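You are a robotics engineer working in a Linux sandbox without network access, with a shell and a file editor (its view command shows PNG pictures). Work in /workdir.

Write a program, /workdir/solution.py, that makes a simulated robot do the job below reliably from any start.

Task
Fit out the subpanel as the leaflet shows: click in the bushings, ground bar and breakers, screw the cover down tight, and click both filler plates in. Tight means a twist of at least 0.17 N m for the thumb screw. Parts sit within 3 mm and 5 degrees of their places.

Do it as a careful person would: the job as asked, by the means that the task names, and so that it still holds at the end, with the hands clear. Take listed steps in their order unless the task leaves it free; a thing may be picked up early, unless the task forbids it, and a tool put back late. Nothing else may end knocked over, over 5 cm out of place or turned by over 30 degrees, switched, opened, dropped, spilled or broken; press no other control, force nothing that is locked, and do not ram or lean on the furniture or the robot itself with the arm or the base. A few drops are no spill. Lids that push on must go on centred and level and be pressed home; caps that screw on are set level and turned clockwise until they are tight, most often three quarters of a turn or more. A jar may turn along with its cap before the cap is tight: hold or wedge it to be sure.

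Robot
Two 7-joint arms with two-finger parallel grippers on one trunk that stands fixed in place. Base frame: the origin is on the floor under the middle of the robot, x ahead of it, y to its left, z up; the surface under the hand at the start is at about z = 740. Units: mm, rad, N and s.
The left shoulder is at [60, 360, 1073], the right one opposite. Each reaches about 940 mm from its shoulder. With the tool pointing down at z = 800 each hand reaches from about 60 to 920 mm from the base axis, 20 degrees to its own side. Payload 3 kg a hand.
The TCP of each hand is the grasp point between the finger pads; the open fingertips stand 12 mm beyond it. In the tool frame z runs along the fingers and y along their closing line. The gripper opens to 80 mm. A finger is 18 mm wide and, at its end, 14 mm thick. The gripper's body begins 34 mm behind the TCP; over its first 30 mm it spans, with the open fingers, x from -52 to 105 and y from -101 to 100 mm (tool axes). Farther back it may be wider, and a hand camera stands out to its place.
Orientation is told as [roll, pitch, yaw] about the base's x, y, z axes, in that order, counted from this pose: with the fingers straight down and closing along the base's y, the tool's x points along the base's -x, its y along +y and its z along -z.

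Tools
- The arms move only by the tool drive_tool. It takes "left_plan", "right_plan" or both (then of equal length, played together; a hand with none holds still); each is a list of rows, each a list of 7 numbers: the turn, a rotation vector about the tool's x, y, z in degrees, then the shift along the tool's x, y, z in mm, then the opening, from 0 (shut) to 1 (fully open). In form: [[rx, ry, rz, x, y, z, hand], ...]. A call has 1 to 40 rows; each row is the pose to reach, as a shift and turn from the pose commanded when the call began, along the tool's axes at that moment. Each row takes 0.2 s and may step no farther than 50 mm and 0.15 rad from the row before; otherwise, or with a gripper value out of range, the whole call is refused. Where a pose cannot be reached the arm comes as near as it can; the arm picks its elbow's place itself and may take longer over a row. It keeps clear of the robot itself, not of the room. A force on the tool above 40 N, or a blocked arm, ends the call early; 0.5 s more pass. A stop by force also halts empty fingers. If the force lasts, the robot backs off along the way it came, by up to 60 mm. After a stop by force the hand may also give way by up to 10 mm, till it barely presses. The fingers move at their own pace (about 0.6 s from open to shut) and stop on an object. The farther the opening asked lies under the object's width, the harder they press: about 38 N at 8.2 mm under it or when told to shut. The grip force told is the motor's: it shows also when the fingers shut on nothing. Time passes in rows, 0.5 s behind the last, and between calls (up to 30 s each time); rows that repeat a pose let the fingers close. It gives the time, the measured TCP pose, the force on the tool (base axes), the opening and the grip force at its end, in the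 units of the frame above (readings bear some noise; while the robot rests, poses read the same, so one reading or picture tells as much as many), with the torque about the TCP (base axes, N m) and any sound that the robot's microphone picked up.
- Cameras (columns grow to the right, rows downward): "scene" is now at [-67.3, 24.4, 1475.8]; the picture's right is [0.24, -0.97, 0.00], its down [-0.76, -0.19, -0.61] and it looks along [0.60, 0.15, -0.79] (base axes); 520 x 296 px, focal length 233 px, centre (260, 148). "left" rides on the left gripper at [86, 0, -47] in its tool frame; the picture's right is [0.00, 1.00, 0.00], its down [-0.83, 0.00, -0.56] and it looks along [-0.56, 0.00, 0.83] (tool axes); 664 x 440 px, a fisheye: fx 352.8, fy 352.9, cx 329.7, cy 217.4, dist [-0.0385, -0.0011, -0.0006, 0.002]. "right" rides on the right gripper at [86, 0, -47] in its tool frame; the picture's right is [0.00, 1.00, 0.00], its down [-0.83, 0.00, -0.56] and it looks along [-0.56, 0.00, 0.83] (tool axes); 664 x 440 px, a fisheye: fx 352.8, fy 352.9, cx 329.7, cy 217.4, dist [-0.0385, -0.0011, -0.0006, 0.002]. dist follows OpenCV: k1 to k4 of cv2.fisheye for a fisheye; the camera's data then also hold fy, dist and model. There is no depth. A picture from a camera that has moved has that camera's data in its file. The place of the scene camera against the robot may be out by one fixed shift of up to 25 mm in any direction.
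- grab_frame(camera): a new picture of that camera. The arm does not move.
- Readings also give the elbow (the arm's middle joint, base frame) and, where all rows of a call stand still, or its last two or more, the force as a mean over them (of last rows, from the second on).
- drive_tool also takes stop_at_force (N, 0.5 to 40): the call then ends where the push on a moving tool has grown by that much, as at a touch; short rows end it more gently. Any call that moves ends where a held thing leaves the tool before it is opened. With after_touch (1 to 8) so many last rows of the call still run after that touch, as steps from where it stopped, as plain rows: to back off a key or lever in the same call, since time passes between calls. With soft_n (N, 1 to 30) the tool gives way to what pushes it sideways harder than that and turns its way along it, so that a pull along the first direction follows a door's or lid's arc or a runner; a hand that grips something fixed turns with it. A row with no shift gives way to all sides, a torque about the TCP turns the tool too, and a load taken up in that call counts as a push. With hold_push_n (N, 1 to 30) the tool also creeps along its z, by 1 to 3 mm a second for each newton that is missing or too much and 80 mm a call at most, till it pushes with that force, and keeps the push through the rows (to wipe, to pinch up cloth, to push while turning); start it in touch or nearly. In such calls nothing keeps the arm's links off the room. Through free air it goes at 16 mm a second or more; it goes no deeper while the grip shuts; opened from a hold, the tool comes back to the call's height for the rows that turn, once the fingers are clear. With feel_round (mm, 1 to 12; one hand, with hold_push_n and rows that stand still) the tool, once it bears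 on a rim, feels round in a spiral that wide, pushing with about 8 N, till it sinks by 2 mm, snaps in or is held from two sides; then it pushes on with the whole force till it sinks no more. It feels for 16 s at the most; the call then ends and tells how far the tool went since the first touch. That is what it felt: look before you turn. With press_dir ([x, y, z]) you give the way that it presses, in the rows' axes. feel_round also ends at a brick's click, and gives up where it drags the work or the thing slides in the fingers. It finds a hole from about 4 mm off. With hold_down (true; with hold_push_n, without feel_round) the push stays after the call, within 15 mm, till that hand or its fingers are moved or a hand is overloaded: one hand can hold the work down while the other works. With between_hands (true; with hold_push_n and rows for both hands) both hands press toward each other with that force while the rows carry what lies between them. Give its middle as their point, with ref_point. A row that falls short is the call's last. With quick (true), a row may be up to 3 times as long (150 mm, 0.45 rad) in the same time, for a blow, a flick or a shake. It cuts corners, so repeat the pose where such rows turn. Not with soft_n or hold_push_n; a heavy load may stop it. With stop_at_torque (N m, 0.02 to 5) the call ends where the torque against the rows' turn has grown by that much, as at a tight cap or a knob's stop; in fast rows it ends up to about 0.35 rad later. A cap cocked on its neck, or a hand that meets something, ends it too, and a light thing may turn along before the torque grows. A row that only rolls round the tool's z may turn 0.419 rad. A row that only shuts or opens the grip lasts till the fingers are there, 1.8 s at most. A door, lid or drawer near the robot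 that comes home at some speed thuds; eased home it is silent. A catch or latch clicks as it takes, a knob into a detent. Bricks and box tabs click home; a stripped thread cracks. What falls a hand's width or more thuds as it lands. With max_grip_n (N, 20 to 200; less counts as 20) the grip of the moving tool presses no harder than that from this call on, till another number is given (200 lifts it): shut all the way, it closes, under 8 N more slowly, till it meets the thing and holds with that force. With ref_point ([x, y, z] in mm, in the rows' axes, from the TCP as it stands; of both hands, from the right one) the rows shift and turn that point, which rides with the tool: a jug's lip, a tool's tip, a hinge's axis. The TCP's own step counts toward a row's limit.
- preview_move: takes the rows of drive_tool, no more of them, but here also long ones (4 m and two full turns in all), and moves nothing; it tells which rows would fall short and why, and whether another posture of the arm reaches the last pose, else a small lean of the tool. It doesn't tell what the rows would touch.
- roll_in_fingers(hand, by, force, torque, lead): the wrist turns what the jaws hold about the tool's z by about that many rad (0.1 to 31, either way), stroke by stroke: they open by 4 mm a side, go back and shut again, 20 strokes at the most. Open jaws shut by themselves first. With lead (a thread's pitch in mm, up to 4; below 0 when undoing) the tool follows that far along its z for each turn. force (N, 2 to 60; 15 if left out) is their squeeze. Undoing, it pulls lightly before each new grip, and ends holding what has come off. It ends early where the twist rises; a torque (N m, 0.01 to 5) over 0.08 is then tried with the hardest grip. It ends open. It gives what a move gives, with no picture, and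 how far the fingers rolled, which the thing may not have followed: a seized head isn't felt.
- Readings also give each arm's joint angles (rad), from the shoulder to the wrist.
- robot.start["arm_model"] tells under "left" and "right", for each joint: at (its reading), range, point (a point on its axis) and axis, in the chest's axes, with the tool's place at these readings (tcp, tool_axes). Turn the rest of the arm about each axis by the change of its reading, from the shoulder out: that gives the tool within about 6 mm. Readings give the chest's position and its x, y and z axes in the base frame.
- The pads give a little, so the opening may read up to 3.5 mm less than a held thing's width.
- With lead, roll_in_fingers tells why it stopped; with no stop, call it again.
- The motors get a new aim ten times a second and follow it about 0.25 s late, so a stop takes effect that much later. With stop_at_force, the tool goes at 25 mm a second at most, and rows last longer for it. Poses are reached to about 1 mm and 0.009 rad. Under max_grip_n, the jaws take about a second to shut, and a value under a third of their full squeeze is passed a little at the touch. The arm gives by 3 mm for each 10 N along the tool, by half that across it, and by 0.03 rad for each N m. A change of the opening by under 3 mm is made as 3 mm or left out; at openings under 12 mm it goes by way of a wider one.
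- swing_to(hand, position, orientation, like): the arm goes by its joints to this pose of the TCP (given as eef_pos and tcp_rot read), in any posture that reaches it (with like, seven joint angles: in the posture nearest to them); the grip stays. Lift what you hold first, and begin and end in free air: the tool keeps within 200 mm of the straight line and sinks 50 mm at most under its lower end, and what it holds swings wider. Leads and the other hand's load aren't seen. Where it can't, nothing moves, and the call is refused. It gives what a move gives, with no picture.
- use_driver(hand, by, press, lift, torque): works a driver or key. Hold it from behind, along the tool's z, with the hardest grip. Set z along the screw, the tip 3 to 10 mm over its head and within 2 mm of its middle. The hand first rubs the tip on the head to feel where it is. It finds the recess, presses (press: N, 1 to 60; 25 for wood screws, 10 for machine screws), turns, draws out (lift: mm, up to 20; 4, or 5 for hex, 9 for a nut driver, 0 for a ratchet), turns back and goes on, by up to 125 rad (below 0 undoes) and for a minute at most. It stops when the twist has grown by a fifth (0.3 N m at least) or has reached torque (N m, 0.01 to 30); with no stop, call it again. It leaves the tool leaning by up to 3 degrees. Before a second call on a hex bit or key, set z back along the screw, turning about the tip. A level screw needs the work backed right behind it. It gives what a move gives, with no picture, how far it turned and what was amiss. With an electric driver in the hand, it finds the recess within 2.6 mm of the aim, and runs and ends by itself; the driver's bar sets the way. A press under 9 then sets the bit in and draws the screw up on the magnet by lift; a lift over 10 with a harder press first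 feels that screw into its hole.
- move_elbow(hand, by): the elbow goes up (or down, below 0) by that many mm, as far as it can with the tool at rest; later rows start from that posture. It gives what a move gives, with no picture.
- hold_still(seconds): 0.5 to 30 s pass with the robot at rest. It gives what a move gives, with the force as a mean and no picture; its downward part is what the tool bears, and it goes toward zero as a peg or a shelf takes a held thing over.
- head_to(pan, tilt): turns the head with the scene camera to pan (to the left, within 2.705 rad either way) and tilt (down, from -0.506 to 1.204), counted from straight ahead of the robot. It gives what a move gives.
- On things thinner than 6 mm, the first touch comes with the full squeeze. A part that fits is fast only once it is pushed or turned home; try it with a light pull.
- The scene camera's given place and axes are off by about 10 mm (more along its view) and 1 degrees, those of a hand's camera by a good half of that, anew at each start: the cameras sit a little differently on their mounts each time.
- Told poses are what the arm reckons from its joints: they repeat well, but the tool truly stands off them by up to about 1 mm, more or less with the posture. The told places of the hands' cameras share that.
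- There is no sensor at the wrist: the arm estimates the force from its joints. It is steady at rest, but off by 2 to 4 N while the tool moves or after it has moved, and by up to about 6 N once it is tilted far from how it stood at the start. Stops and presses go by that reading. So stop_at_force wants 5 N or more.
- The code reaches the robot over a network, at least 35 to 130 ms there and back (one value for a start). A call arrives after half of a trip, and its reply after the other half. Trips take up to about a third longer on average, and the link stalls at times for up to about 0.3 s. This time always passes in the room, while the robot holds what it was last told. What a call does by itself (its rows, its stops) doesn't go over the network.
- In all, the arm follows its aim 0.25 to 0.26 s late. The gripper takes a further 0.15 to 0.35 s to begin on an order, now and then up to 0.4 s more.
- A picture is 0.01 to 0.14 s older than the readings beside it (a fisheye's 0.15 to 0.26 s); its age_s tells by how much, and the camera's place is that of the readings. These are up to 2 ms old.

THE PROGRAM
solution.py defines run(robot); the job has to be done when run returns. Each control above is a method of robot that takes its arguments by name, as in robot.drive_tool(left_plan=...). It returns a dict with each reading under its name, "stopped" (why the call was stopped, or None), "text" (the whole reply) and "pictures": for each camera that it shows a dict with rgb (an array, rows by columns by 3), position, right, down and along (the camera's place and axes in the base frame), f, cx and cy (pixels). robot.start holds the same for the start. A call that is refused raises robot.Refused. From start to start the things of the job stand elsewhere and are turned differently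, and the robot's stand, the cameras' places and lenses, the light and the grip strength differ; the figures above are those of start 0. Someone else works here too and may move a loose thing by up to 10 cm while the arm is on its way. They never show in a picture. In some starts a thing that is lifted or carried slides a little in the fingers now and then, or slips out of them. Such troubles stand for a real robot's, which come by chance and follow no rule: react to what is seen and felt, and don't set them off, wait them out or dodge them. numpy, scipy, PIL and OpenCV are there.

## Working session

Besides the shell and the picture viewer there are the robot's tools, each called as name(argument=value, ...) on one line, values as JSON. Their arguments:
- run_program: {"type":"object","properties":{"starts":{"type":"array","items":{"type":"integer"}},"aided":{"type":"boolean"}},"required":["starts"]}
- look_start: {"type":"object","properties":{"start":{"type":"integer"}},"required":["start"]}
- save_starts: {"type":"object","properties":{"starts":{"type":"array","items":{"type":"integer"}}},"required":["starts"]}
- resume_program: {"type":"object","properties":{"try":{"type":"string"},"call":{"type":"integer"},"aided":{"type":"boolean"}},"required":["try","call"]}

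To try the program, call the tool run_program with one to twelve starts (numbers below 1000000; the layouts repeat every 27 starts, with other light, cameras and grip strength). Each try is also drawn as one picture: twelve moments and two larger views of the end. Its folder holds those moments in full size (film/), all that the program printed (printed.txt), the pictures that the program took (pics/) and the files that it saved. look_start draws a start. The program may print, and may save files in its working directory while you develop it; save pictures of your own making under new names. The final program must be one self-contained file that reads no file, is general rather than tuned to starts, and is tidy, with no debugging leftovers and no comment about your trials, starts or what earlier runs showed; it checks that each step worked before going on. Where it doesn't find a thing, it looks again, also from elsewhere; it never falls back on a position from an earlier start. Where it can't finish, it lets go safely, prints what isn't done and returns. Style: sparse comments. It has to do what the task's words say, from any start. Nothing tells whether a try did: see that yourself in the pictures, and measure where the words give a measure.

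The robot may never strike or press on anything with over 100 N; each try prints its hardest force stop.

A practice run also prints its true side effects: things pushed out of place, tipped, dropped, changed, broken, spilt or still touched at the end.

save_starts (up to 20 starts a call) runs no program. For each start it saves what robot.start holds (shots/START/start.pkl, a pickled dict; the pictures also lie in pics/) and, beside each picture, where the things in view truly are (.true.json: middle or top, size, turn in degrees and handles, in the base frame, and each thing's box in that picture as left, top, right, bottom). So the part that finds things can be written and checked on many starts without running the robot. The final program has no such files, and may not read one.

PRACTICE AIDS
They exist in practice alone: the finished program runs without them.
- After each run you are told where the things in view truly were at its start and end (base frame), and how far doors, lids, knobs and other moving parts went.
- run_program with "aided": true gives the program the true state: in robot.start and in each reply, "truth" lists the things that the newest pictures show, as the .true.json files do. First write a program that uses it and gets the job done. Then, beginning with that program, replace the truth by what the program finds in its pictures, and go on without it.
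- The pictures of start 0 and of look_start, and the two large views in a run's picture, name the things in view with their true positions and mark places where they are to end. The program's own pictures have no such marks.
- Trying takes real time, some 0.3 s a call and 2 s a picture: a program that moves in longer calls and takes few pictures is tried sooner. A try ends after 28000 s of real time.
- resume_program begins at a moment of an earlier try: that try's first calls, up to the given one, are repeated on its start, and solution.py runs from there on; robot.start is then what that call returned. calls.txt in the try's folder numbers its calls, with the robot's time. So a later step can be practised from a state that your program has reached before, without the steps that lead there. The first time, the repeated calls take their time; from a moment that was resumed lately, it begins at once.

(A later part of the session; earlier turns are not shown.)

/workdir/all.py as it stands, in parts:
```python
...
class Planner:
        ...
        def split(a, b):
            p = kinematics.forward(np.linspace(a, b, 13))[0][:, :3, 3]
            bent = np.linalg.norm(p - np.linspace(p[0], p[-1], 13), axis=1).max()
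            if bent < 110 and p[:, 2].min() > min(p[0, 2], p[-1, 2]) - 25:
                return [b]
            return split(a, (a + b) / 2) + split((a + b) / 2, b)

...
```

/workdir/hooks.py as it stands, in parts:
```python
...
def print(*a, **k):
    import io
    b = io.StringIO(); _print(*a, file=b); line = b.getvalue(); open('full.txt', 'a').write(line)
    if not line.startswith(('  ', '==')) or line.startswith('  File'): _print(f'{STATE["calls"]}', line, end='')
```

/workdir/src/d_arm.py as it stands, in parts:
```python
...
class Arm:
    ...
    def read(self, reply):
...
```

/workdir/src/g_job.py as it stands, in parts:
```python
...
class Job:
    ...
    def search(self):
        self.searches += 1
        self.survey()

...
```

```bash
cd /workdir && python - <<'E'
import glob,re
rows=[]
for d in sorted(glob.glob('runs/0[3-4]*')):
    try: L=open(d+'/full.txt').read().splitlines()
    except: continue
    for i,l in enumerate(L):
        m=re.match(r'\s+install\s+(\w+) \[.*\] tilt (\d+) w 24 corner (\d)',l)
        if m:
            hs=[];res=None
            for l2 in L[i+1:i+40]:
                if l2.startswith('=='): break
                m2=re.search(r'\] (feel|round) (-?[\d.]+) \[(.*?)\]',l2)
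                if m2: hs.append((m2.group(1)[0],float(m2.group(2)),m2.group(3)))
                if 'roll_in_fingers stopped' in l2 and res is None: res=l2.split('stopped:')[1][:30]
                if 'does not go' in l2 or 'slipped' in l2: res=res or l2[:50]
            rows.append((hs[-1][1] if hs else 99,d[5:],m.group(2),[(a,b) for a,b,c in hs],hs[-1][2] if hs else '',res))
rows.sort(key=lambda r:r[0])
print(len(rows))
for r in rows[:16]+rows[-22:]: print(r)
print('bad')
for r in rows:
    if r[-1] and 'twist' not in r[-1]: print(r)
E
```

```text
195
(-4.1, '039_start125', '22', [('f', 4.3), ('r', -4.1)], '-1.3 -0.5 -4.1', ' the grip shut on nothing [672')
(-1.0, '045_start152', '22', [('f', 4.7), ('r', -1.0)], '-2.  -0.4 -1. ', ' the grip shut on nothing [672')
(-0.01, '039_start129', '0', [('f', -0.01)], '-0.4 -0.7 -0. ', ' the twist at the wrist rose t')
(0.26, '040_start154', '0', [('f', 5.46), ('r', 0.26)], '2.  0.6 0.3', ' the twist at the wrist rose t')
(0.4, '038_start117', '7', [('f', 0.4)], '-0.6 -0.2  0.4', ' the twist at the wrist rose t')
(0.5, '037_start119', '0', [('f', 5.7), ('r', 0.5)], ' 1.5 -0.2  0.5', ' the twist at the wrist rose t')
(0.5, '039_start127', '22', [('f', 0.5)], '-0.3  0.5  0.5', ' the grip shut on nothing [723')
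(0.51, '032_start113', '7', [('f', 0.51)], '0.9 0.2 0.5', ' the twist at the wrist rose t')
(0.79, '031_start107', '0', [('f', 0.79)], ' 0.6 -0.3  0.8', ' the twist at the wrist rose t')
(0.8, '038_start120', '0', [('f', 0.8)], '-0.9 -0.6  0.8', ' the twist at the wrist rose t')
(0.81, '040_start154', '0', [('f', 6.01), ('r', 0.81)], '-0.8 -0.9  0.8', ' the twist at the wrist rose t')
(0.9, '039_start128', '0', [('f', 4.0), ('r', 0.9)], '0.6 0.1 0.9', ' the twist at the wrist rose t')
(0.97, '041_start140', '7', [('f', 5.37), ('r', 0.97)], '1.1 0.9 1. ', ' the twist at the wrist rose t')
(1.0, '031_start103', '0', [('f', 8.5), ('r', 1.0)], '-1.6 -0.   1. ', ' the twist at the wrist rose t')
(1.0, '040_start134', '0', [('f', 1.0)], '0.9 0.9 1. ', ' the twist at the wrist rose t')
(1.03, '041_start137', '0', [('f', 5.93), ('r', 1.03)], ' 0.8 -1.5  1. ', ' the twist at the wrist rose t')
(2.2, '045_start148', '0', [('f', 2.2)], '-0.1  0.6  2.2', ' the twist at the wrist rose t')
(2.22, '045_start153', '67', [('f', 7.42), ('r', 2.22)], ' 1.4 -0.4  2.2', ' the twist at the wrist rose t')
(2.3, '032_start114', '0', [('f', 7.3), ('r', 2.3)], '-1.3 -0.2  2.3', ' the twist at the wrist rose t')
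(2.35, '041_start136', '0', [('f', 2.35)], '-0.4 -0.4  2.3', ' the twist at the wrist rose t')
(2.4, '032_start113', '44', [('f', 2.4)], ' 1.2 -0.2  2.4', ' the twist at the wrist rose t')
(2.4, '039_start130', '0', [('f', 9.7), ('r', 2.4)], ' 0.1 -0.9  2.4', ' the twist at the wrist rose t')
(2.79, '039_start126', '0', [('f', 7.39), ('r', 2.79)], '-0.6 -1.4  2.8', ' the twist at the wrist rose t')
(2.79, '045_start153', '0', [('f', 2.79)], '-1.2  0.6  2.8', ' the twist at the wrist rose t')
(2.8, '038_start119', '37', [('f', 2.8)], '-0.8 -0.4  2.8', ' the twist at the wrist rose t')
(3.1, '045_start152', '7', [('f', 3.1)], '-1.1 -1.   3.1', ' the twist at the wrist rose t')
(3.2, '039_start125', '7', [('f', 8.2), ('r', 3.2)], '-1.2 -0.5  3.2', ' the twist at the wrist rose t')
(3.3, '040_start135', '0', [('f', 7.7), ('r', 3.3)], '-1.2  0.1  3.3', ' the twist at the wrist rose t')
(3.4, '041_start140', '0', [('f', 3.4)], ' 0.7 -0.3  3.4', ' the twist at the wrist rose t')
(3.7, '041_start137', '0', [('f', 3.7)], '-0.5 -0.1  3.7', ' the twist at the wrist rose t')
(3.8, '038_start117', '0', [('f', 3.8)], '0.9 0.2 3.8', ' the twist at the wrist rose t')
(3.9, '035_start117', '0', [('f', 3.9)], '0.9 0.1 3.9', ' the twist at the wrist rose t')
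(3.9, '038_start117', '0', [('f', 3.9)], '0.2 0.2 3.9', ' the twist at the wrist rose t')
(3.96, '039_start128', '0', [('f', 10.86), ('r', 3.96)], '-1.4 -2.3  4. ', ' the twist at the wrist rose t')
(4.86, '039_start125', '67', [('f', 11.86), ('r', 4.66), ('r', 4.66), ('f', 11.76), ('r', 4.86), ('r', 4.86)], ' 2.6 -0.8  4.9', 'the thumb screw does not go into corner 4')
(7.0, '035_start117', '0', [('f', 6.8), ('r', 6.7), ('r', 6.6), ('f', 14.0), ('r', 7.1), ('r', 7.0)], '-0.8  0.4  7. ', 'the thumb screw does not go into corner 2')
(9.2, '038_start117', '0', [('f', 9.3), ('r', 9.2), ('r', 9.2), ('f', 13.9), ('r', 9.2), ('r', 9.2)], '1.2 0.8 9.2', 'the thumb screw does not go into corner 2')
(99, '041_start136', '0', [], '', 'the thumb screw slipped out of the right hand')
bad
(-4.1, '039_start125', '22', [('f', 4.3), ('r', -4.1)], '-1.3 -0.5 -4.1', ' the grip shut on nothing [672')
(-1.0, '045_start152', '22', [('f', 4.7), ('r', -1.0)], '-2.  -0.4 -1. ', ' the grip shut on nothing [672')
(0.5, '039_start127', '22', [('f', 0.5)], '-0.3  0.5  0.5', ' the grip shut on nothing [723')
(4.86, '039_start125', '67', [('f', 11.86), ('r', 4.66), ('r', 4.66), ('f', 11.76), ('r', 4.86), ('r', 4.86)], ' 2.6 -0.8  4.9', 'the thumb screw does not go into corner 4')
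(7.0, '035_start117', '0', [('f', 6.8), ('r', 6.7), ('r', 6.6), ('f', 14.0), ('r', 7.1), ('r', 7.0)], '-0.8  0.4  7. ', 'the thumb screw does not go into corner 2')
(9.2, '038_start117', '0', [('f', 9.3), ('r', 9.2), ('r', 9.2), ('f', 13.9), ('r', 9.2), ('r', 9.2)], '1.2 0.8 9.2', 'the thumb screw does not go into corner 2')
(99, '041_start136', '0', [], '', 'the thumb screw slipped out of the right hand')
```

```bash
cd /workdir && cat > /tmp/scr.py <<'E'
import glob,re,collections
rows=[]
for d in sorted(glob.glob('runs/0[2-9]*')):
    try: L=open(d+'/full.txt').read().splitlines()
    except: continue
    for i,l in enumerate(L):
        m=re.match(r'\s+install\s+(\w+) \[(.*)\] tilt (\d+) w 24 corner (\d)',l)
        if m:
            hs=[];res=None
            pk=[x for x in L[max(0,i-12):i] if re.match(r'\s+pick thumb',x)]
            for l2 in L[i+1:i+40]:
                if l2.startswith('=='): break
                m2=re.search(r'\] (feel|round) (-?[\d.]+) \[(.*?)\]',l2)
                if m2: hs.append((m2.group(1)[0],float(m2.group(2)),m2.group(3)))
                if 'roll_in_fingers stopped' in l2 and res is None: res=l2.split('stopped:')[1][:30]
                if 'does not go' in l2 or 'slipped' in l2: res=res or l2[:50]
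            rows.append((int(m.group(3)),d[5:],m.group(1),m.group(2),m.group(4),[(a,b) for a,b,c in hs],res,pk[-1][18:] if pk else ''))
c=collections.Counter((r[0],'twist' in (r[6] or '')) for r in rows)
print(sorted(c.items()))
for r in sorted(rows,key=lambda r:r[0]):
    if 12<r[0]<45: print(r)
E
python /tmp/scr.py
```

```text
[((0, False), 3), ((0, True), 140), ((7, True), 24), ((14, True), 4), ((15, True), 6), ((22, False), 3), ((22, True), 9), ((29, True), 2), ((30, True), 1), ((37, True), 4), ((44, True), 1), ((52, True), 1), ((67, False), 1), ((67, True), 4)]
(14, '031_start107', 'left', '682. 272. 832.', '1', [('f', 8.4), ('r', 1.5)], ' the twist at the wrist rose t', ' left [716.  55. 770.] tilt 14 w 24 ')
(14, '032_start114', 'left', '678. 223. 831.', '1', [('f', 9.0), ('r', 1.7)], ' the twist at the wrist rose t', ' left [792.   7. 769.] tilt 14 w 24 ')
(14, '032_start115', 'right', ' 681. -161.  831.', '3', [('f', 6.0), ('r', 1.4)], ' the twist at the wrist rose t', ' right [793. -30. 768.] tilt 15 w 24 ')
(14, '041_start138', 'right', '671. 222. 834.', '1', [('f', 6.5), ('r', 1.6)], ' the twist at the wrist rose t', ' right [ 879. -225.  772.] tilt 14 w 24 ')
(15, '032_start111', 'right', '504. 220. 834.', '4', [('f', 1.3)], ' the twist at the wrist rose t', ' right [ 872. -172.  771.] tilt 15 w 24 ')
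(15, '032_start111', 'right', '672. 222. 830.', '1', [('f', 1.4)], ' the twist at the wrist rose t', ' right [ 879. -223.  768.] tilt 15 w 24 ')
(15, '032_start116', 'right', '673. 224. 830.', '1', [('f', 1.8)], ' the twist at the wrist rose t', ' right [ 851. -241.  768.] tilt 14 w 24 ')
(15, '039_start128', 'right', ' 675. -163.  832.', '3', [('f', 1.9)], ' the twist at the wrist rose t', ' right [ 716. -180.  770.] tilt 15 w 24 ')
(15, '041_start137', 'right', '508. 175. 832.', '4', [('f', 1.8)], ' the twist at the wrist rose t', ' right [ 878. -393.  770.] tilt 15 w 24 ')
(15, '041_start138', 'right', '508. 225. 829.', '4', [('f', 4.2), ('r', 2.1)], ' the twist at the wrist rose t', ' right [ 868. -175.  768.] tilt 14 w 24 ')
(22, '030_start19', 'right', '724. 175. 829.', '1', [('f', 2.0)], ' the twist at the wrist rose t', ' right [ 908. -342.  767.] tilt 22 w 24 ')
(22, '031_start103', 'right', '672. -65. 830.', '3', [('f', 9.3), ('r', 1.8)], ' the twist at the wrist rose t', ' right [ 865. -149.  769.] tilt 22 w 24 ')
(22, '035_start103', 'right', '672. -65. 831.', '3', [('f', 6.8), ('r', 1.4)], ' the twist at the wrist rose t', ' right [ 865. -149.  769.] tilt 22 w 24 ')
(22, '035_start121', 'left', '512. 323. 830.', '4', [('f', 8.8), ('r', 1.8)], ' the twist at the wrist rose t', ' left [802.  53. 768.] tilt 22 w 24 ')
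(22, '038_start123', 'left', '675. 223. 831.', '1', [('f', 1.7)], ' the twist at the wrist rose t', ' left [802.  -0. 770.] tilt 22 w 24 ')
(22, '039_start125', 'right', '670. 221. 833.', '1', [('f', 4.3), ('r', -4.1)], ' the grip shut on nothing [672', ' right [712. -68. 770.] tilt 22 w 24 ')
(22, '039_start127', 'right', ' 722. -114.  831.', '3', [('f', 1.6)], ' the twist at the wrist rose t', ' right [ 906. -341.  769.] tilt 22 w 24 ')
(22, '039_start127', 'right', '716. 170. 830.', '1', [('f', 0.5)], ' the grip shut on nothing [723', ' right [ 614. -150.  767.] tilt 22 w 24 ')
(22, '040_start134', 'left', '674. 274. 830.', '1', [('f', 1.6)], ' the twist at the wrist rose t', ' left [711.  56. 768.] tilt 22 w 24 ')
(22, '040_start135', 'left', '677. 424. 833.', '1', [('f', 1.91)], ' the twist at the wrist rose t', ' left [691.  98. 771.] tilt 22 w 24 ')
(22, '045_start150', 'left', '673. -65. 829.', '3', [('f', 1.9)], ' the twist at the wrist rose t', ' left [802.   2. 768.] tilt 22 w 24 ')
(22, '045_start152', 'right', '671. 220. 837.', '1', [('f', 4.7), ('r', -1.0)], ' the grip shut on nothing [672', ' right [710. -69. 776.] tilt 22 w 24 ')
(29, '040_start133', 'right', '672. 273. 830.', '1', [('f', 6.6), ('r', 1.7)], ' the twist at the wrist rose t', ' right [ 912. -226.  767.] tilt 30 w 24 ')
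(29, '040_start135', 'left', '510. 425. 836.', '4', [('f', 2.2)], ' the twist at the wrist rose t', ' left [849. -19. 774.] tilt 30 w 24 ')
(30, '039_start125', 'right', '670. 221. 829.', '1', [('f', 6.9), ('r', 1.3)], ' the twist at the wrist rose t', ' right [ 890. -156.  768.] tilt 30 w 24 ')
(37, '035_start119', 'right', '509. -12. 835.', '2', [('f', 1.4)], ' the twist at the wrist rose t', ' right [ 923. -160.  772.] tilt 37 w 24 ')
(37, '037_start119', 'right', '509. -11. 834.', '2', [('f', 2.0)], ' the twist at the wrist rose t', ' right [ 923. -160.  772.] tilt 37 w 24 ')
(37, '038_start119', 'right', '508. -12. 833.', '2', [('f', 2.8)], ' the twist at the wrist rose t', ' right [ 923. -160.  772.] tilt 37 w 24 ')
(37, '045_start152', 'right', '506. 227. 830.', '4', [('f', 6.6), ('r', 1.4)], ' the twist at the wrist rose t', ' right [ 893. -157.  769.] tilt 37 w 24 ')
(44, '032_start113', 'right', '663. 224. 830.', '1', [('f', 2.4)], ' the twist at the wrist rose t', ' right [ 891. -157.  769.] tilt 44 w 24 ')
```

```bash
cd /workdir && ls runs/045_start152 runs/045_start152/pics | head -40; ls shots | tr '\n' ' '; cat /tmp/t.py; cat /tmp/crop.py; sed -n 1,80p hooks.py
```

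```text
runs/045_start152:
calls.txt
film
film.png
full.txt
log.pkl
pics
printed.txt
solution.py

runs/045_start152/pics:
000_left.json
000_left.png
000_right.json
000_right.png
000_scene.json
000_scene.png
005_left.json
005_left.png
009_left.json
009_left.png
013_left.json
013_left.png
017_left.json
017_left.png
022_left.json
022_left.png
025_left.json
025_left.png
029_left.json
029_left.png
032_left.json
032_left.png
036_left.json
036_left.png
039_left.json
039_left.png
043_left.json
043_left.png
047_left.json
0 1 10 11 12 13 14 15 16 17 18 19 2 20 21 22 23 24 25 26 3 4 5 6 7 8 9 exec(open('/tmp/p.py').read().split("if __name__")[0]); exec(open('/workdir/lg.py').read().split('\n',1)[1].split('if __name__')[0])
def state(t,k=-1):
    L=log(t); d=[e for e in L if e['kind']=='state'][k]; s=int(t.split('start')[1])
    r=Fake(); r.start=pickle.load(open(f'shots/{s%27}/start.pkl','rb')); arms=[Arm(r,'left',Ear()),Arm(r,'right',Ear())]
    sc=Scene(); sc.box,sc.loose,sc.fitted=mk(d['box']),[mk(p) for p in d['loose']],[mk(p) for p in d['fitted']]
    sc.fixed=Relief(TABLE,d['fixed']); sc.open=np.unpackbits(d['open'])[:sc.open.size].reshape(TABLE.shape)>0
    keep=sum(d['groups'],[]); groups=[g for g in ([s for s in g if s.place+s.name in keep] for g in seats()) if g]
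    return sc,arms,groups,L
# crop.py RUN x y z half n...   crops of views round a place
exec(open('/workdir/lg.py').read().split("if __name__")[0])
L=log(sys.argv[1]); p=np.array(list(map(float,sys.argv[2:5]))); half=float(sys.argv[5]); ims=[]
for n in map(int,sys.argv[6:]):
    v=view(L,n); c=v.project(p); r=half/np.linalg.norm(v.eye-p)*v.focal[0]; s=160/r
    M=np.array([[s,0,160-s*c[0]],[0,s,160-s*c[1]]]); im=cv2.warpAffine(v.rgb[...,::-1].copy(),M,(320,320),flags=cv2.INTER_CUBIC)
    for e in fits(L,n):
        pts,_,_=outline(SH[e['shape']],e['T'],v.eye)
        for q in v.project(pts)@M[:,:2].T+M[:,2]: cv2.circle(im,tuple(int(round(x)) for x in q),1,(0,255,0),-1)
    cv2.putText(im,str(n),(5,20),0,0.6,(0,255,255),2); ims.append(im)
cv2.imwrite('/tmp/a.png',stack([ims[k:k+4] for k in range(0,len(ims),4)]))


# ---- development hooks
import pickle, time, traceback, zlib, base64, os
np.set_printoptions(precision=1, suppress=True, linewidth=170)
QUIET = False; LOG = []; STATE = {'calls': 0, 'pics': 0, 'truth': [], 'time': 0}
class Proxy:
    def __init__(self, robot): self._r = robot; self.start = robot.start; self.Refused = robot.Refused
    def __getattr__(self, name):
        def call(**k):
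            STATE['calls'] += 1
            try: r = getattr(self._r, name)(**k)
            except self._r.Refused as e:
                STATE['calls'] -= 1; QUIET or print('   refused', name, str(e)[:60], k.get('hand'), np.array(k.get('position', [])), np.array(k.get('like', []))); raise
            STATE['time'] = r.get('time', STATE['time']); STATE['text'] = r['text']
            if name == 'grab_frame': STATE['truth'] = r.get('truth') or []
            for l in r['text'].splitlines():
                if 'heard' in l or 'out of reach' in l or 'stopped' in l and 'as much as was asked' not in l: print(f'      [{STATE["calls"]}] {name}', l.split('; the commanded')[0][:150], np.array(r[k['hand'] + '_eef_pos']) if 'hand' in k else '')
            return r
        return call
_look = Arm.look
def look(self):
    v = _look(self); STATE['pics'] += 1; STATE['view'] = v
    LOG.append(dict(kind='view', n=STATE['pics'], call=STATE['calls'], side=self.side, told=v.told.copy(), tool=v.tool, gap=v.gap, mount=self.mount, focal=v.focal, centre=v.centre, dist=v.dist, gains=self.gains))
    return v
Arm.look = look
def pack(t): return (t.shape.name, t.T.copy(), t.colour, t.share)
def note(self, tag, thing, T, value, E):
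    txt = f'   [{STATE["calls"]}|{STATE["pics"]}] {tag} {value if not isinstance(value, float) else round(value, 2)} '
    txt += f'{E[:3, 3]} {rotvec(E) / DEG}' if tag not in ('press', 'touch', 'roll', 'twist') else f'{apply(inv(self.scene.box.T), E[:3, 3])}'
    if T is not None:
        LOG.append(dict(kind='fit', tag=tag, n=STATE['pics'], shape=thing.shape.name, T=T, before=thing.T.copy(), E=E, things=[pack(t) for t in self.scene.things if t is not thing]))
        if STATE['truth'] and tag != 'box':
            m = apply(T, thing.shape.middle); u = min(STATE['truth'], key=lambda u: np.linalg.norm(u['centre'] - m)); txt += f' truth-est {u["centre"] - m} tilt {u["tilt"]}'
    print(txt[:230] if tag not in ('roll', 'twist') else txt)
Job.note = note
def dump(job):
    sc = job.scene; names = [[s.place + s.name for s in g if not s.done] for g in job.groups]
    return dict(box=pack(sc.box), loose=[pack(t) for t in sc.loose], fitted=[pack(t) for t in sc.fitted], fixed=sc.fixed.heights.astype(np.float16), open=np.packbits(sc.open), groups=names,
                arms=[(a.mount, a.offset, a.opening, a.gains) for a in job.arms], calls=STATE['calls'])
def restore(job, d):
    SH = {s.name: s for s in PARTS + [BOX, COVER]}; mk = lambda p: Thing(SH[p[0]], p[1], p[2], p[3]); sc = job.scene
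    sc.box, sc.loose, sc.fitted = mk(d['box']), [mk(p) for p in d['loose']], [mk(p) for p in d['fitted']]
    sc.fixed = Relief(TABLE, d['fixed']); sc.open = np.unpackbits(d['open'])[:sc.open.size].reshape(TABLE.shape) > 0
    keep = sum(d['groups'], []); job.groups = [g for g in ([s for s in g if s.place + s.name in keep] for g in job.groups) if g]
    for a, (m, o, g, *w) in zip(job.arms, d['arms']): a.mount, a.offset, a.opening, a.gains = m, o, g, (w or [np.ones(3)])[0]
    STATE['calls'] = d['calls']
class Done(BaseException): pass
_advance = Job.advance
def advance(self, group):
    LOG.append(dict(kind='state', **dump(self)))
    STATE['steps'] = STATE.get('steps', 0) + 1
    if STATE['steps'] > STEPS or group[0].shape.name == UNTIL: raise Done
    print(f'== call {STATE["calls"]} t={STATE["time"]:.0f} wall={time.time() - STATE["t0"]:.0f}', group[0].name)
    _advance(self, group)
Job.advance = advance
def wrap(name):
    f = getattr(Job, name)
    def g(self, *a, **k):
        st = [s for s in a if isinstance(s, Stop)][-1]
        print(f'  {name}', a[0].name if name in ('pick', 'push') else '', st.arm.side, st.T[:3, 3].round(), 'tilt', int(np.arccos(np.clip(-st.T[2, 2], -1, 1)) / DEG), 'w', st.width, st.seat.place if st.seat else '' if st.end is None else (st.opening, (st.end - st.T)[:3, 3]))
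        return f(self, *a, **k)
    setattr(Job, name, g)
for n in ('pick', 'push', 'put_down', 'pass_over', 'install'): wrap(n)
def make_job(robot):
    STATE['t0'] = time.time(); d = None
    if RESUME and robot.start['time'] > 1:
        res = pickle.loads(zlib.decompress(base64.b64decode(RESUME))); d = res[min(res, key=lambda t: abs(t - robot.start['time']))]
        robot.start.setdefault('arm_model', d['arm_model'])
    job = Job(Proxy(robot))
    if d: restore(job, d)
    if SKIP: job.groups = [g for g in job.groups if g[0].shape.name not in SKIP]
    return job
def main(job): job.run()
def run(robot):
    job = make_job(robot)
    try: main(job)
    except Done: pass
    except Exception: traceback.print_exc(file=__import__('sys').stdout)
    print('END call', STATE['calls'], 't', STATE['time'], 'wall', round(time.time() - STATE['t0']), 'caught', job.ear.caught, 'MB', __import__('resource').getrusage(0).ru_maxrss // 1024)
```

```bash
cd /workdir && cat src/f_plan.py
```

```text
# ---------------------------------------------------------------- grasps and seats

HOVER = 125.0
PLAY = 9.0
FAR = 850.0     # from a shoulder; what is pushed farther may be lost
RANDOM = np.random.default_rng(0)
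HAND_POINTS = np.vstack([solid.skin(9 if solid is not HAND[-1] else 16) for solid in HAND])
HAND_CORNERS = np.vstack([solid.corners for solid in HAND[:3]])
BALL_POINTS = unit([p for p in itertools.product((-1, 0, 1), (-1, 0, 1), (-1, 0)) if any(p)])


@functools.lru_cache(None)
def finger_points(gap):
    return np.vstack([solid.skin(4.5) for solid in finger_solids(gap)])


def from_above(tips, x=0.0, y=0.0, flip=0):
    """The tool pointing down on a part and closing along its y, with the fingertips at that height."""
    return shift(x, y, tips + 12) @ turn(Z, flip * np.pi) @ pose(DOWN)


# The grasps that leave room for the fingers at each part's seat, with the width that they hold.
FITTING = {
    NARROW: [(from_above(41.7, 2, flip=flip), 42) for flip in (0, 1)],
    WIDE: [(from_above(41.7, flip=flip), 42) for flip in (0, 1)],
    BUSHING: [(from_above(18), 27.4)],
    BAR: [(from_above(8, x), 10) for x in (0, -8, 8)],
    SCREW: [(from_above(19.5), 24)],
    FILLER: [(from_above(8.3, 2.5, flip=flip), 24) for flip in (0, 1)],
    COVER: [(from_above(21.3, y=-45, flip=flip), 14) for flip in (0, 1)],
}
# The grasps by which a second hand may take a part over.
TAKING = {**FITTING, COVER: [], SCREW: [(from_above(17), 24)], BUSHING: [(from_above(12), 27.4)],
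          BAR: [(from_above(4, x), 10) for x in (-15, 15, -30, 30, -42, 42)]}


@functools.lru_cache(None)
def grasps(shape):
    """Tool poses in the shape's frame, with their widths, their costs, and a number shared by similar ones."""
    pad = np.array(list(itertools.product(np.arange(-8, 9, 2), [0], np.arange(-5, 12, 2))), np.float32)
    offsets = np.array([shift(-x, 0, -z) for x in (-6, -3, 0, 3, 6) for z in (-1, 2, 4, 6, 8, 10, 12.5)])
    rows = [(T, width, 0.1 * k, -1 - k) for k, (T, width) in enumerate(FITTING[shape])]
    ways = itertools.product(shape.pinches, (0, np.pi), np.arange(0, 360, 7.5) * DEG)
    for kind, ((centre, line, width), flip, angle) in enumerate(ways):
        lengthwise = shape.round and line is Z
        if shape.round and (angle > 8 * DEG if lengthwise else flip):
            continue
        across = np.roll(line, 1)
        poses = pose(np.c_[np.cross(line, across), line, across], centre) @ turn(Z, flip) @ turn(Y, angle) @ offsets
        touch = np.array([shape.depth(apply(poses, pad + side * (width / 2 - 0.5) * Y)) < 0 for side in (1, -1)])
        for T, sides in zip(poses, touch.transpose(1, 0, 2)):
            if sides.sum(1).min() >= 6 - 2 * lengthwise and sides.sum() >= 20:
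                contact = np.vstack([pad[side] for side in sides]).mean(0)
                lever = (apply(inv(T), shape.middle) - contact) * (1, 0, 1)
                cost = 40 / sides.sum() + 0.02 * np.linalg.norm(lever) + 0.03 * np.linalg.norm(contact - 3 * Z)
                cost += 0.4 * shape.round * np.clip(np.abs(pad[sides[0], 0]).max() * abs(T[2, 2]) - 4, 0, 4)
                cost += lengthwise * (1 + 0.12 * np.linalg.norm(T[:2, 3]))
                rows.append((T, width, cost, kind))
    return [np.array(column) for column in zip(*rows)]


@dataclasses.dataclass(eq=False)
class Seat:
    name: str           # of the part that goes there
    shape: Shape
    place: str
    home: np.ndarray    # the part's pose there, in the box's frame
    ways: list = (np.eye(4),)   # poses in which it may be brought in, from home
    thing: Thing = None
    done: bool = False
    tries: int = 0      # at making the thing in it fast


def seats():
    """The leaflet's steps, as groups of seats that may be filled in any order."""
    spins = [turn(Z, a * DEG) for a in (90, -90, 80, -80, 100, -100)]
    bushings = [Seat(BUSHING.name, BUSHING, f"hole {k + 1}", shift(x, y, 4.5), spins)
                for k, (x, y) in enumerate(KNOCKOUTS)]
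    bar = Seat(BAR.name, BAR, "its clips", shift(0, -75, 11), list(shift(0, -1, 0) @ turn(X, -12 * DEG) @ BAR.alike))
    breakers = [Seat(f"{colour} {shape.name}", shape, f"slot {slots[0] + 1}", shift(SLOTS[list(slots)].mean(), 0, 26))
                for colour, shape, slots in BREAKERS]
    cover = Seat(COVER.name, COVER, "the box", shift(0, 0, 61))
    screws = [Seat(SCREW.name, SCREW, f"corner {k + 1}", shift(x, y, 58), list(shift(0, 0, 4) @ SCREW.alike))
              for k, (x, y) in enumerate(CORNERS)]
    fillers = [Seat(FILLER.name, FILLER, f"slot {k + 1}", shift(SLOTS[k], 0, 65.5)) for k in (10, 11)]
    return [bushings, *([seat] for seat in (bar, *breakers, cover)), screws, *([seat] for seat in fillers)]


# ---------------------------------------------------------------- planning

@dataclasses.dataclass(eq=False)
class Stop:
    """A tool pose for an arm, with the pose and posture from which it is approached, and the thing in hand."""
    arm: object
    T: np.ndarray
    before: np.ndarray
    q: np.ndarray
    cost: float
    hold: np.ndarray = None     # the thing's pose in the tool's frame
    width: float = 0.0
    opening: float = 0.0        # of the fingers, when clear of the thing
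    seat: Seat = None
    end: np.ndarray = None      # of a push


def awkwardness(poses):
    return 1.2 * np.arccos((-poses[..., 2, 2]).clip(-1, 1)) ** 2


def in_chunks(order, size, most):
    return [order[k:k + size] for k in range(0, min(len(order), most), size)]


def hands_apart(A, gap_a, B, gap_b):
    """How much two hands have to spare beyond a safe distance."""
    spare = np.inf
    for (T, gap), (U, other_gap) in (((A, gap_a), (B, gap_b)), ((B, gap_b), (A, gap_a))):
        fingers, body = (apply(inv(U) @ T, points) for points in (finger_points(gap), HAND_POINTS))
        for points, solids, safe in ((fingers, finger_solids(other_gap), 2.5), (fingers, HAND, 6), (body, HAND, 8)):
            spare = min(spare, min(solid.depth(points).min() for solid in solids) - safe)
    return spare


def arms_apart(arm, q, other, other_q):
    """The gap between two arms, for postures of the first."""
    def balls(kinematics, postures):
        centres, radii = kinematics.balls(postures)
        hand = apply(kinematics.forward(postures)[0], [(0, -65, -70), (0, 65, -70), (85, 0, -65), (0, 0, -15)])
        return np.concatenate([centres, hand], axis=1), np.r_[radii, 55, 55, 30, 35]
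    (a, ra), (b, rb) = balls(arm.kinematics, q), balls(other.kinematics, np.atleast_2d(other_q))
    gaps = np.linalg.norm(a[:, :, None] - b[:, None], axis=3) - ra[:, None] - rb
    return gaps[:, :-4].min((1, 2)), gaps.min((1, 2))


def planar(places, spins):
    T = np.tile(np.eye(4), (len(places), 1, 1))
    T[:, :2, :2] = np.moveaxis([[spins.real, -spins.imag], [spins.imag, spins.real]], 2, 0)
    T[:, :2, 3] = np.c_[places.real, places.imag]
    return T


class Field:
    """How far each cell of a grid lies outside a region, and which way leads out."""

    def __init__(self, grid, mask):
        self.grid = grid
        self.distance = (ndimage.distance_transform_edt(~mask) - ndimage.distance_transform_edt(mask)) * grid.cell
        self.normal = flat(unit(np.dstack(np.gradient(ndimage.gaussian_filter(self.distance, 1.0)))))

    def deepest(self, places):
        """For each row of places: the least distance, the way out from there, and its column."""
        points = np.stack([places.real, places.imag], axis=-1)
        distances = self.grid.read(self.distance, points)
        k = np.arange(len(places)), distances.argmin(1)
        return distances[k], self.grid.read(self.normal, points[k]), k


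class Slide:
    """How a thing slides on the table when fingertips push it slowly, also along a wall."""

    def __init__(self, own, height, walls, centre):
        self.own, self.walls, self.centre = Field(own.grid, own.heights > height), walls, centre
        self.outline = flat(own.grid.points(0)[(own.heights > 0) & ~grow(own.heights > 0, -1)])[::3] - centre

    def follow(self, tips, ways, friction, support):
        """Yields the thing's places and turns, and whether it is not jammed, for each 8 mm of the strokes."""
        place, spin = np.full(len(ways), self.centre), np.ones(len(ways), complex)
        inertia = (support * np.abs(self.outline).max()) ** 2

        def give(lever, normal, depth, drag):
            force = normal * (1 + 1j * drag)
            torque = (lever.conj() * force).imag / inertia
            amount = np.clip(depth, 0, 4) / np.maximum(((force + 1j * lever * torque) * normal.conj()).real, 0.5)
            return place + amount * force, spin * np.exp(1j * amount * torque)

        for length in itertools.count(2, 2):
            points = tips + length * ways[:, None]
            for _ in range(2):
                distance, normal, k = self.own.deepest((points - place[:, None]) / spin[:, None] + self.centre)
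                lever, normal = points[k] - place, -normal * spin
                stick = ((ways - 1j * lever * (lever.conj() * ways).imag / (inertia + np.abs(lever) ** 2))
                         * normal.conj())
                place, spin = give(lever, normal, -distance,
                                   np.clip(stick.imag / np.maximum(stick.real, 1e-6), -friction, friction))
                levers = spin[:, None] * self.outline
                gap, normal, k = self.walls.deepest(place[:, None] + levers)
                place, spin = give(levers[k], normal, -gap, 0)
            if length % 8 == 0:
                yield place, spin, np.minimum(distance, gap) > -2.5


class Planner:
    """Finds grasps, places and ways for one thing among all the others."""

    def __init__(self, scene, arms, thing=None, without=(), banned=(), margin=1.0):
        self.scene, self.arms, self.thing, self.banned, self.margin = scene, arms, thing, banned, margin
        self.others = [t for t in scene.things if t is not thing and t not in without]
        self.wide = scene.fixed.on(COARSE).with_things(self.others).widened(22)

    def reliefs(self):
        relief = self.scene.fixed.on(FINE).with_things(self.others)
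        return relief.widened(2 * self.margin), relief.widened(4 * self.margin), relief.widened(9)

    def crowding(self, poses, opening, own=None):
        """A cost for each tool pose that grows as the hand nears other things; infinite where it would touch."""
        tight, safe, roomy = self.reliefs
        cost, left = np.full(len(poses), np.inf), np.arange(len(poses))
        fingers = finger_points(round(opening))
        checks = [(safe, HAND_CORNERS, 3), (tight, fingers[::7], 1.8), (safe, HAND_POINTS[::9], 3),
                  (tight, fingers, 1.8), (safe, HAND_POINTS, 3)]
        if own:
            checks[2:2] = [(own, finger_points(max(0, round(opening - 4))), 0.2), (own, fingers, 0.2),
                           (own, HAND_POINTS, 3)]
        for relief, points, least in checks:
            left = left[relief.under(poses[left], points) > least * self.margin]
        cost[left] = (np.clip(3 - roomy.under(poses[left], fingers[::2]), 0, 4) * 0.1
                      + np.clip(12 - roomy.under(poses[left], HAND_POINTS[::2]), 0, 12) * 0.06)
        return cost

    def arm_room(self, arm, q):
        centres, radii = arm.kinematics.balls(q)
        room = self.wide.clearance((centres[:, :, None] + radii[:, None, None] * BALL_POINTS).reshape(len(q), -1, 3))
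        from_base = np.linalg.norm((centres[:, 3:] - arm.kinematics.points[0])[..., :2], axis=2).min(1) - 170
        from_other = np.linalg.norm((centres - arm.kinematics.points[0] * (1, -1, 1))[..., :2], axis=2) - radii - 170
        return np.min([room, from_base, from_other.min(1), centres[:, 3:, 0].min(1) - 110], axis=0)

    def reach(self, arm, poses, before=None):
        """Postures from which these tool poses are approached, and their costs; infinite if there is none."""
        before = raised(poses, HOVER) if before is None else before
        kinematics, cost = arm.kinematics, np.full(len(poses), np.inf)
        q, ok = kinematics.solve(poses)
        for side, T in self.banned:
            if side == arm.side and len(poses):
                ok &= ((np.linalg.norm((poses - T)[:, :3, 3], axis=1) > 25)
                       | (np.linalg.norm(rotvec(inv(T) @ poses), axis=1) > 0.3))
        if ok.any():
            low = q[ok]
            q[ok], fine = kinematics.refine(before[ok], low)
            spare = np.minimum(*(np.minimum(p - kinematics.low, kinematics.high - p).min(1) for p in (low, q[ok])))
            fine &= (self.arm_room(arm, low) > 5) & (np.abs(q[ok] - low).max(1) < 0.9)
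            cost[ok] = np.where(fine, 3 * np.clip(0.45 - spare, 0, 1) + np.abs(low[:, 2]) * 0.3
                                + 2 * np.clip(0.3 - np.abs(np.sin(low[:, 5])), 0, 1)
                                + 3 * np.clip(low[:, 3] - 2.6, 0, 1), np.inf)
        return q, cost

    def hazards(self):
        """How bad it is to drop a thing over each place: it may fall into the box, or bounce off the table."""
        box = Relief(TABLE).with_things([self.scene.box]).heights > 5
        cluttered = Relief(TABLE).with_things(self.others).heights > 0
        beyond = ~self.scene.open | (TABLE.points(0)[..., 0] < 230)
        return 0.04 + sum(cv2.GaussianBlur(np.float32(weight * mask), (0, 0), spread, borderType=cv2.BORDER_REPLICATE)
                          for weight, mask, spread in ((1, grow(box, 12), 10), (1.5, beyond, 40),
                                                       (0.15, cluttered, 15)))

    def way(self, arm, goal):
        """A clear way from the arm's posture to another, as the postures to swing through, or None.
        A load is carried over bare table where that can be done."""
        kinematics, other = arm.kinematics, next(a for a in self.arms if a is not arm)
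        points = [HAND_CORNERS, HAND_POINTS[::8], finger_points(round(arm.gap))[::12]]
        points = np.vstack(points + ([apply(arm.hold, arm.thing.shape.skin)] if arm.thing else []))

        def room(q):
            return np.min([self.wide.clearance(apply(kinematics.forward(q)[0], points)), self.arm_room(arm, q),
                           arms_apart(arm, q, other, other.q)[1] - 10], axis=0)

        def moved(q, way):
            return kinematics.refine(shift(way) @ kinematics.tool_at(q)[None], q[None], 12)[0][0]

        def lifted(q, height):
            return moved(q, (-0.3 * height * (kinematics.tool_at(q)[0, 3] > 650), 0, height))

        def postures(vias):
            return np.vstack([np.linspace(a, b, int(np.abs(b - a).max() / 0.04) + 4)
                              for a, b in itertools.pairwise([arm.q, *vias, goal])])

        def risk(vias):
            return TABLE.read(self.hazards, kinematics.forward(postures(vias))[0][:, :3, 3]).sum()

        def split(a, b):
            p = kinematics.forward(np.linspace(a, b, 13))[0][:, :3, 3]
            bent = np.linalg.norm(p - np.linspace(p[0], p[-1], 13), axis=1).max()
< truncated lines 286-475 >
...= self.thing.shape, inv(hold), []
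        for (T, w), S in itertools.product(TAKING[shape], shape.alike[::max(1, shape.symmetry // 12)]):
            if (S @ T)[:3, 2] @ giver[:3, 2] > 0.35:
                continue
            spare = np.inf
            for back, opened in ((0, False), (0, True), (12, True), (30, True), (60, True)):
                off, more = shift(0, 0, -back), opened * (PLAY + 3)
                spare = min(spare, hands_apart(giver, round(width), S @ T @ off, round(w + more)))
                if spare > 0 and opened:
                    spare = min(spare, hands_apart(giver @ off, round(width + more), S @ T, round(w)))
                if spare <= 0:
                    break
            if spare > 0:
                found.append((2 / (1 + spare) + 0.02 * abs(T[0, 3]), S @ T, w))
        return sorted(found, key=lambda take: take[0])

    def to_hand(self, arm, hold, width):
        """Where both hands meet to pass the thing over: the giver's stop and the taker's."""
        other = next(a for a in self.arms if a is not arm)
        for _, take, taken_width in self.takes(hold, width)[:4]:
            poses = np.tile(np.eye(4), (6000, 1, 1))
            poses[:, :3, :3] = Rotation.random(len(poses), rng=RANDOM).as_matrix()
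            poses = poses @ shift(-self.thing.shape.middle)
            poses[:, :3, 3] += RANDOM.uniform((380, -100, 930), (520, 100, 1000), (len(poses), 3))
            tools = poses @ inv(hold), poses @ take
            cost = -sum(T[:, :3, 2] @ unit((0.25, -0.7 * a.sign, -0.65)) for T, a in zip(tools, (arm, other)))
            for some in in_chunks(np.argsort(cost), 150, 900):
                back = [T[some] @ shift(0, 0, -110) for T in tools]
                (q, strain), (other_q, other_strain) = (
                    self.reach(a, T[some], B) for a, T, B in zip((arm, other), tools, back))
                total = cost[some] + strain + other_strain
                for n in np.argsort(total)[:np.isfinite(total).sum()]:
                    give, grab = (T[some[n]] for T in tools)
                    there = [a.kinematics.refine(T[None], p[n:n + 1])[0]
                             for a, T, p in ((arm, give, q), (other, grab, other_q))]
                    room = min(self.wide.clearance(apply(T, HAND_POINTS)) for T in (give, grab))
                    if room > 50 and min(arms_apart(arm, there[0], other, there[1])[0],
                                         arms_apart(other, there[1], arm, there[0])[0]) > 10:
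                        return (Stop(arm, give, back[0][n], there[0][0], total[n], hold, width, width + PLAY + 3),
                                Stop(other, grab, back[1][n], other_q[n], total[n], inv(take), taken_width,
                                     taken_width + PLAY + 3))

    def turning(self, picks):
        """The picks after which the thing can be stood upright, the best first."""
        rated = [(pick.cost + rests[0][0], k)
                 for k, pick in enumerate(picks[:400] if self.thing.shape is not SCREW else ())
                 for rests in [self.rests_for(pick.hold, pick.width, True)] if rests]
        return [picks[k] for _, k in sorted(rated)]

    def passing(self, picks):
        """The picks after which the other hand can take the thing over, the best first."""
        if self.thing.shape in (NARROW, WIDE) and abs(self.thing.T[2, 1]) < 0.7 and self.thing.T[2, 2] > -0.7:
            return []
        rated = []
        for k, pick in enumerate(picks[:60]):
            rated += [(pick.cost + take[0], k) for take in self.takes(pick.hold, pick.width)[:1]]
            if len(rated) >= 8:
                break
        return [picks[k] for _, k in sorted(rated)]

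    def onward(self, arm, hold, width, seats, passed=False):
        """What to do next with the held thing, as one stop or as the two stops of a pass."""
        def promising(T):
            picks = self.picks(T)
            return (any(pick.T[2, 2] > -0.95 for pick in self.turning(picks)[:3]) or self.passing(picks)
                    or self.direct(T, seats))

        pick = Stop(arm, None, None, None, 0, hold, width)
        return (self.to_seat(arm, hold, width, seats)
                or self.turning([pick]) and self.to_table(arm, hold, width, True, lambda T: self.direct(T, seats))
                or not passed and self.passing([pick]) and self.to_hand(arm, hold, width)
                or self.to_table(arm, hold, width, wanted=promising) or self.to_table(arm, hold, width))

    def first_pick(self, seats):
        """The pick that takes the thing farthest on its way into a seat, or None."""
        picks = self.picks(self.thing.T)
        for pick in self.turning(picks)[:4]:
            if self.to_table(pick.arm, pick.hold, pick.width, True, lambda T: self.direct(T, seats)):
                return pick
        for pick in self.passing(picks)[:3]:
            if self.to_hand(pick.arm, pick.hold, pick.width):
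                return pick
        return self.moving(picks)

    def moving(self, picks):
        """The best of the picks for just putting the thing elsewhere."""
        rated = [(pick.cost + rests[0][0], k) for k, pick in enumerate(picks[:100])
                 for rests in [self.rests_for(pick.hold, pick.width, False)] if rests]
        return next((picks[k] for _, k in sorted(rated)[:5]
                     if self.to_table(picks[k].arm, picks[k].hold, picks[k].width)), None)

    # ------------------------------------------------------------ pushing

    def remoteness(self, places):
        return np.min([np.abs(places - flat(arm.kinematics.points[0])) for arm in self.arms], axis=0)

    def handy_places(self):
        """A sample of the places and turns near the thing's own from which a hand could take it."""
        thing, count = self.thing, 60000
        poses, index, _ = self.grips(thing.T)
        widths, own = grasps(thing.shape)[1][index], self.own_relief(thing.T)
        fine = [k for k in RANDOM.permutation(len(poses))[:1500] if own.clearance(apply(poses[k], HAND_CORNERS)) > 5
                and own.clearance(apply(poses[k], finger_points(round(widths[k] + PLAY)))) > 0.2]
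        k = RANDOM.choice(fine, count) if fine else np.zeros(0, int)
        places = flat(thing.middle) + RANDOM.uniform(-170, 170, (len(k), 2)) @ (1, 1j)
        spins = np.exp(2j * np.pi * RANDOM.random(len(k)))
        moves = planar(places, spins) @ shift(*-thing.middle[:2], 0)
        poses = moves @ poses[k]
        between = np.linspace(flat(thing.middle), places, 12).T
        good = self.scene.fixed.clearance(
            np.dstack([between.real, between.imag, np.full(between.shape, TABLE_Z)])[:, 2:]) > -1
        good[good] = self.reliefs[1].under(shift(0, 0, TABLE_Z) @ np.diag([1, 1, 0, 1]) @ moves[good] @ thing.T,
                                           thing.shape.skin[::4]) > -1
        good &= np.any([arm.kinematics.may_reach(poses) for arm in self.arms], axis=0)
        for width in np.unique(widths):
            some = np.flatnonzero(good & (widths[k] == width))
            good[some] = np.isfinite(self.crowding(poses[some], width + PLAY))
        good = np.flatnonzero(good)
        good = good[np.argsort(np.abs(places[good] - flat(thing.middle)))][:1500]
        good = good[np.any([np.isfinite(self.reach(arm, poses[good])[1]) for arm in self.arms], axis=0)]
        return places[good], spins[good]

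    def strokes(self, own, gap, height, count=400):
        """Random tool poses that have a fingertip right beside a relief, with the ways to push it from there."""
        field, tips = Field(own.grid, own.heights > height), finger_points(gap)[finger_points(gap)[:, 2] > 11]
        beside = RANDOM.choice(own.grid.points(0)[(field.distance > 3) & (field.distance < 26)], 15000)
        angles = RANDOM.normal(0, (10, 20, 360), (len(beside), 3))
        drawn, kept = np.c_[beside[:, :2], angles], np.zeros((0, 5))

        def poses_of(rows):
            poses = np.tile(np.eye(4), (len(rows), 1, 1))
            poses[:, :3, :3] = Rotation.from_euler("xyz", rows[:, 2:], degrees=True).as_matrix() @ DOWN
            points = apply(poses, tips)
            poses[:, :3, 3] = (np.insert(rows[:, :2], 2, TABLE_Z + height, axis=1)
                               - points[range(len(rows)), points[..., 2].argmin(1)])
            return poses, *field.deepest(flat(apply(poses, tips)))[:2]

        for _ in range(3):
            poses, distance, _ = poses_of(drawn)
            good = ((distance > 2.5) & (distance < 9)
                    & np.any([arm.kinematics.may_reach(poses) for arm in self.arms], axis=0))
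            good[good] = np.isfinite(self.crowding(poses[good], gap, own))
            kept = np.vstack([kept, drawn[good]])
            if not 0 < len(kept) < count:
                break
            drawn = RANDOM.choice(kept, 4000) + RANDOM.normal(0, (8, 8, 4, 5, 8), (4000, 5))
        if not len(kept):
            return np.zeros((0, 4, 4)), np.zeros(0)
        poses, _, normal = poses_of(RANDOM.choice(kept, count))
        return poses, -normal * np.exp(1j * RANDOM.uniform(-1.2, 1.2, count))

    def best_stroke(self, options):
        """The first of the strokes, each a cost, two tool poses and an opening, that an arm can make."""
        for some in in_chunks(sorted(options, key=lambda option: option[0]), 150, 1500):
            costs, starts, ends, gaps = (np.array(column) for column in zip(*some))
            found = []
            for arm in self.arms:
                q, strain = self.reach(arm, starts)
                there, fine = arm.kinematics.refine(ends, q)
                total = np.where(fine & (self.arm_room(arm, there) > 5), costs + strain, np.inf)
                k = total.argmin()
                found.append(Stop(arm, starts[k], raised(starts[k], HOVER), q[k], total[k],
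                                  opening=gaps[k], end=ends[k]))
            best = min(found, key=lambda stop: stop.cost)
            if np.isfinite(best.cost):
                return best

    def push(self):
        """A stroke of the fingertips that brings the thing nearer to where a hand can take it, or None."""
        thing, centre = self.thing, flat(self.thing.middle)
        places, spins = self.handy_places()
        if len(places) < 12:
            return None

        def where(place, spin):
            spin = (0.8 * thing.shape.radius * spin ** thing.shape.symmetry / thing.shape.symmetry
                    * (not thing.shape.round))
            return np.stack([place.real, place.imag, spin.real, spin.imag], axis=-1)

        handy = KDTree(where(places, spins))
        now = handy.query(where(centre, np.complex128(1)), 10)[0].mean()
        own = Relief(Grid(thing.middle - thing.shape.radius - 30,
                          thing.middle + thing.shape.radius + 30, 1)).with_things([thing])
        walls = Field(FINE, self.scene.fixed.on(FINE).with_things([self.scene.box]).heights > 0)
        rest = Field(FINE, Relief(FINE).with_things([t for t in self.others if t in self.scene.loose]).heights > 0)
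        options = []
        for gap, height in itertools.product((0, 24, 80), (3, 10.5) if thing.shape is not SCREW else (3,)):
            if height > own.heights.max() - 5:
                continue
            slide = Slide(own, height, walls, centre)
            least = min(2, rest.deepest(slide.outline[None] + centre)[0][0] - 1)
            poses, ways = self.strokes(own, gap, height)
            tips = apply(poses, finger_points(gap)[finger_points(gap)[:, 2] > -12])
            tips = np.where(tips[..., 2] < TABLE_Z + own.heights.max(), flat(tips), 0)
            going = np.ones(len(poses), bool)
            models = [slide.follow(tips, ways, *model) for model in ((0.15, 0.6), (0.8, 1.0))]
            for length, outcomes in zip(range(8, 97, 8), zip(*models)):
                ends = planar(ways * length, np.ones(len(ways))) @ poses
                going[going] = np.isfinite(self.crowding(ends[going], gap))
                for place, spin, free in outcomes:
                    going &= self.remoteness(place) < max(FAR, self.remoteness(centre) + 8)
                    going &= free & (rest.deepest(place[:, None] + spin[:, None] * slide.outline)[0] > least)
                cost = np.max([handy.query(where(place, spin), 10)[0].mean(1) for place, spin, _ in outcomes], axis=0)
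                options += [(cost[k] / 3 + 0.005 * length + awkwardness(poses[k]), poses[k], ends[k], gap)
                            for k in np.flatnonzero(going & (cost < now - 3))]
        return self.best_stroke(options)

    def neighbours(self, within):
        """The loose things near the thing, the nearest first."""
        def distance(other):
            return other.depth(apply(self.thing.T, self.thing.shape.corners)).min()

        return sorted((t for t in self.scene.loose if t is not self.thing and distance(t) < within), key=distance)

    def blockers(self, works):
        """The loose things that have to go before something works with the thing."""
        def works_without(things):
            return works(Planner(self.scene, self.arms, self.thing, things, self.banned, self.margin))

        near = self.neighbours(130)
        if not near or not works_without(near):
            return []
        for other in near[::-1]:
            if len(near) > 1 and works_without([t for t in near if t is not other]):
                near.remove(other)
        return near


def choose(scene, arms, seats, banned=(), margin=1.0):
    """The thing to handle next for these seats, its pick or push, and the thing it is to make room for, if any."""
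    def clearing(things, goal):
        for thing in things:
            if thing not in seen and len(seen) < 12:
                other = Planner(scene, arms, thing, (), banned, margin)
                pick = other.moving(other.picks(thing.T))
                if pick:
                    return thing, pick, goal
                queue.append((other, goal))
                seen.append(thing)

    planners = [Planner(scene, arms, t, (), banned, margin) for t in scene.loose if t.name == seats[0].name]
    direct = [(pick, p.thing) for p in planners for pick in [p.direct(p.thing.T, seats)] if pick]
    if direct:
        pick, thing = min(direct, key=lambda option: option[0].cost)
        return thing, pick, None
    for planner in planners:
        pick = planner.first_pick(seats)
        if pick:
            return planner.thing, pick, None
    queue, seen = [(p, p.thing) for p in planners], [p.thing for p in planners]
    for planner, goal in queue:
        remote = planner.remoteness(flat(planner.thing.middle)) > FAR - 20
        choice = clearing(planner.blockers(lambda p: p.picks(p.thing.T)) + planner.neighbours(45) * bool(remote), goal)
        push = not choice and planner.push()
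        choice = choice or push and (planner.thing, push, None) or clearing(planner.blockers(Planner.push), goal)
        if choice:
            return choice
```

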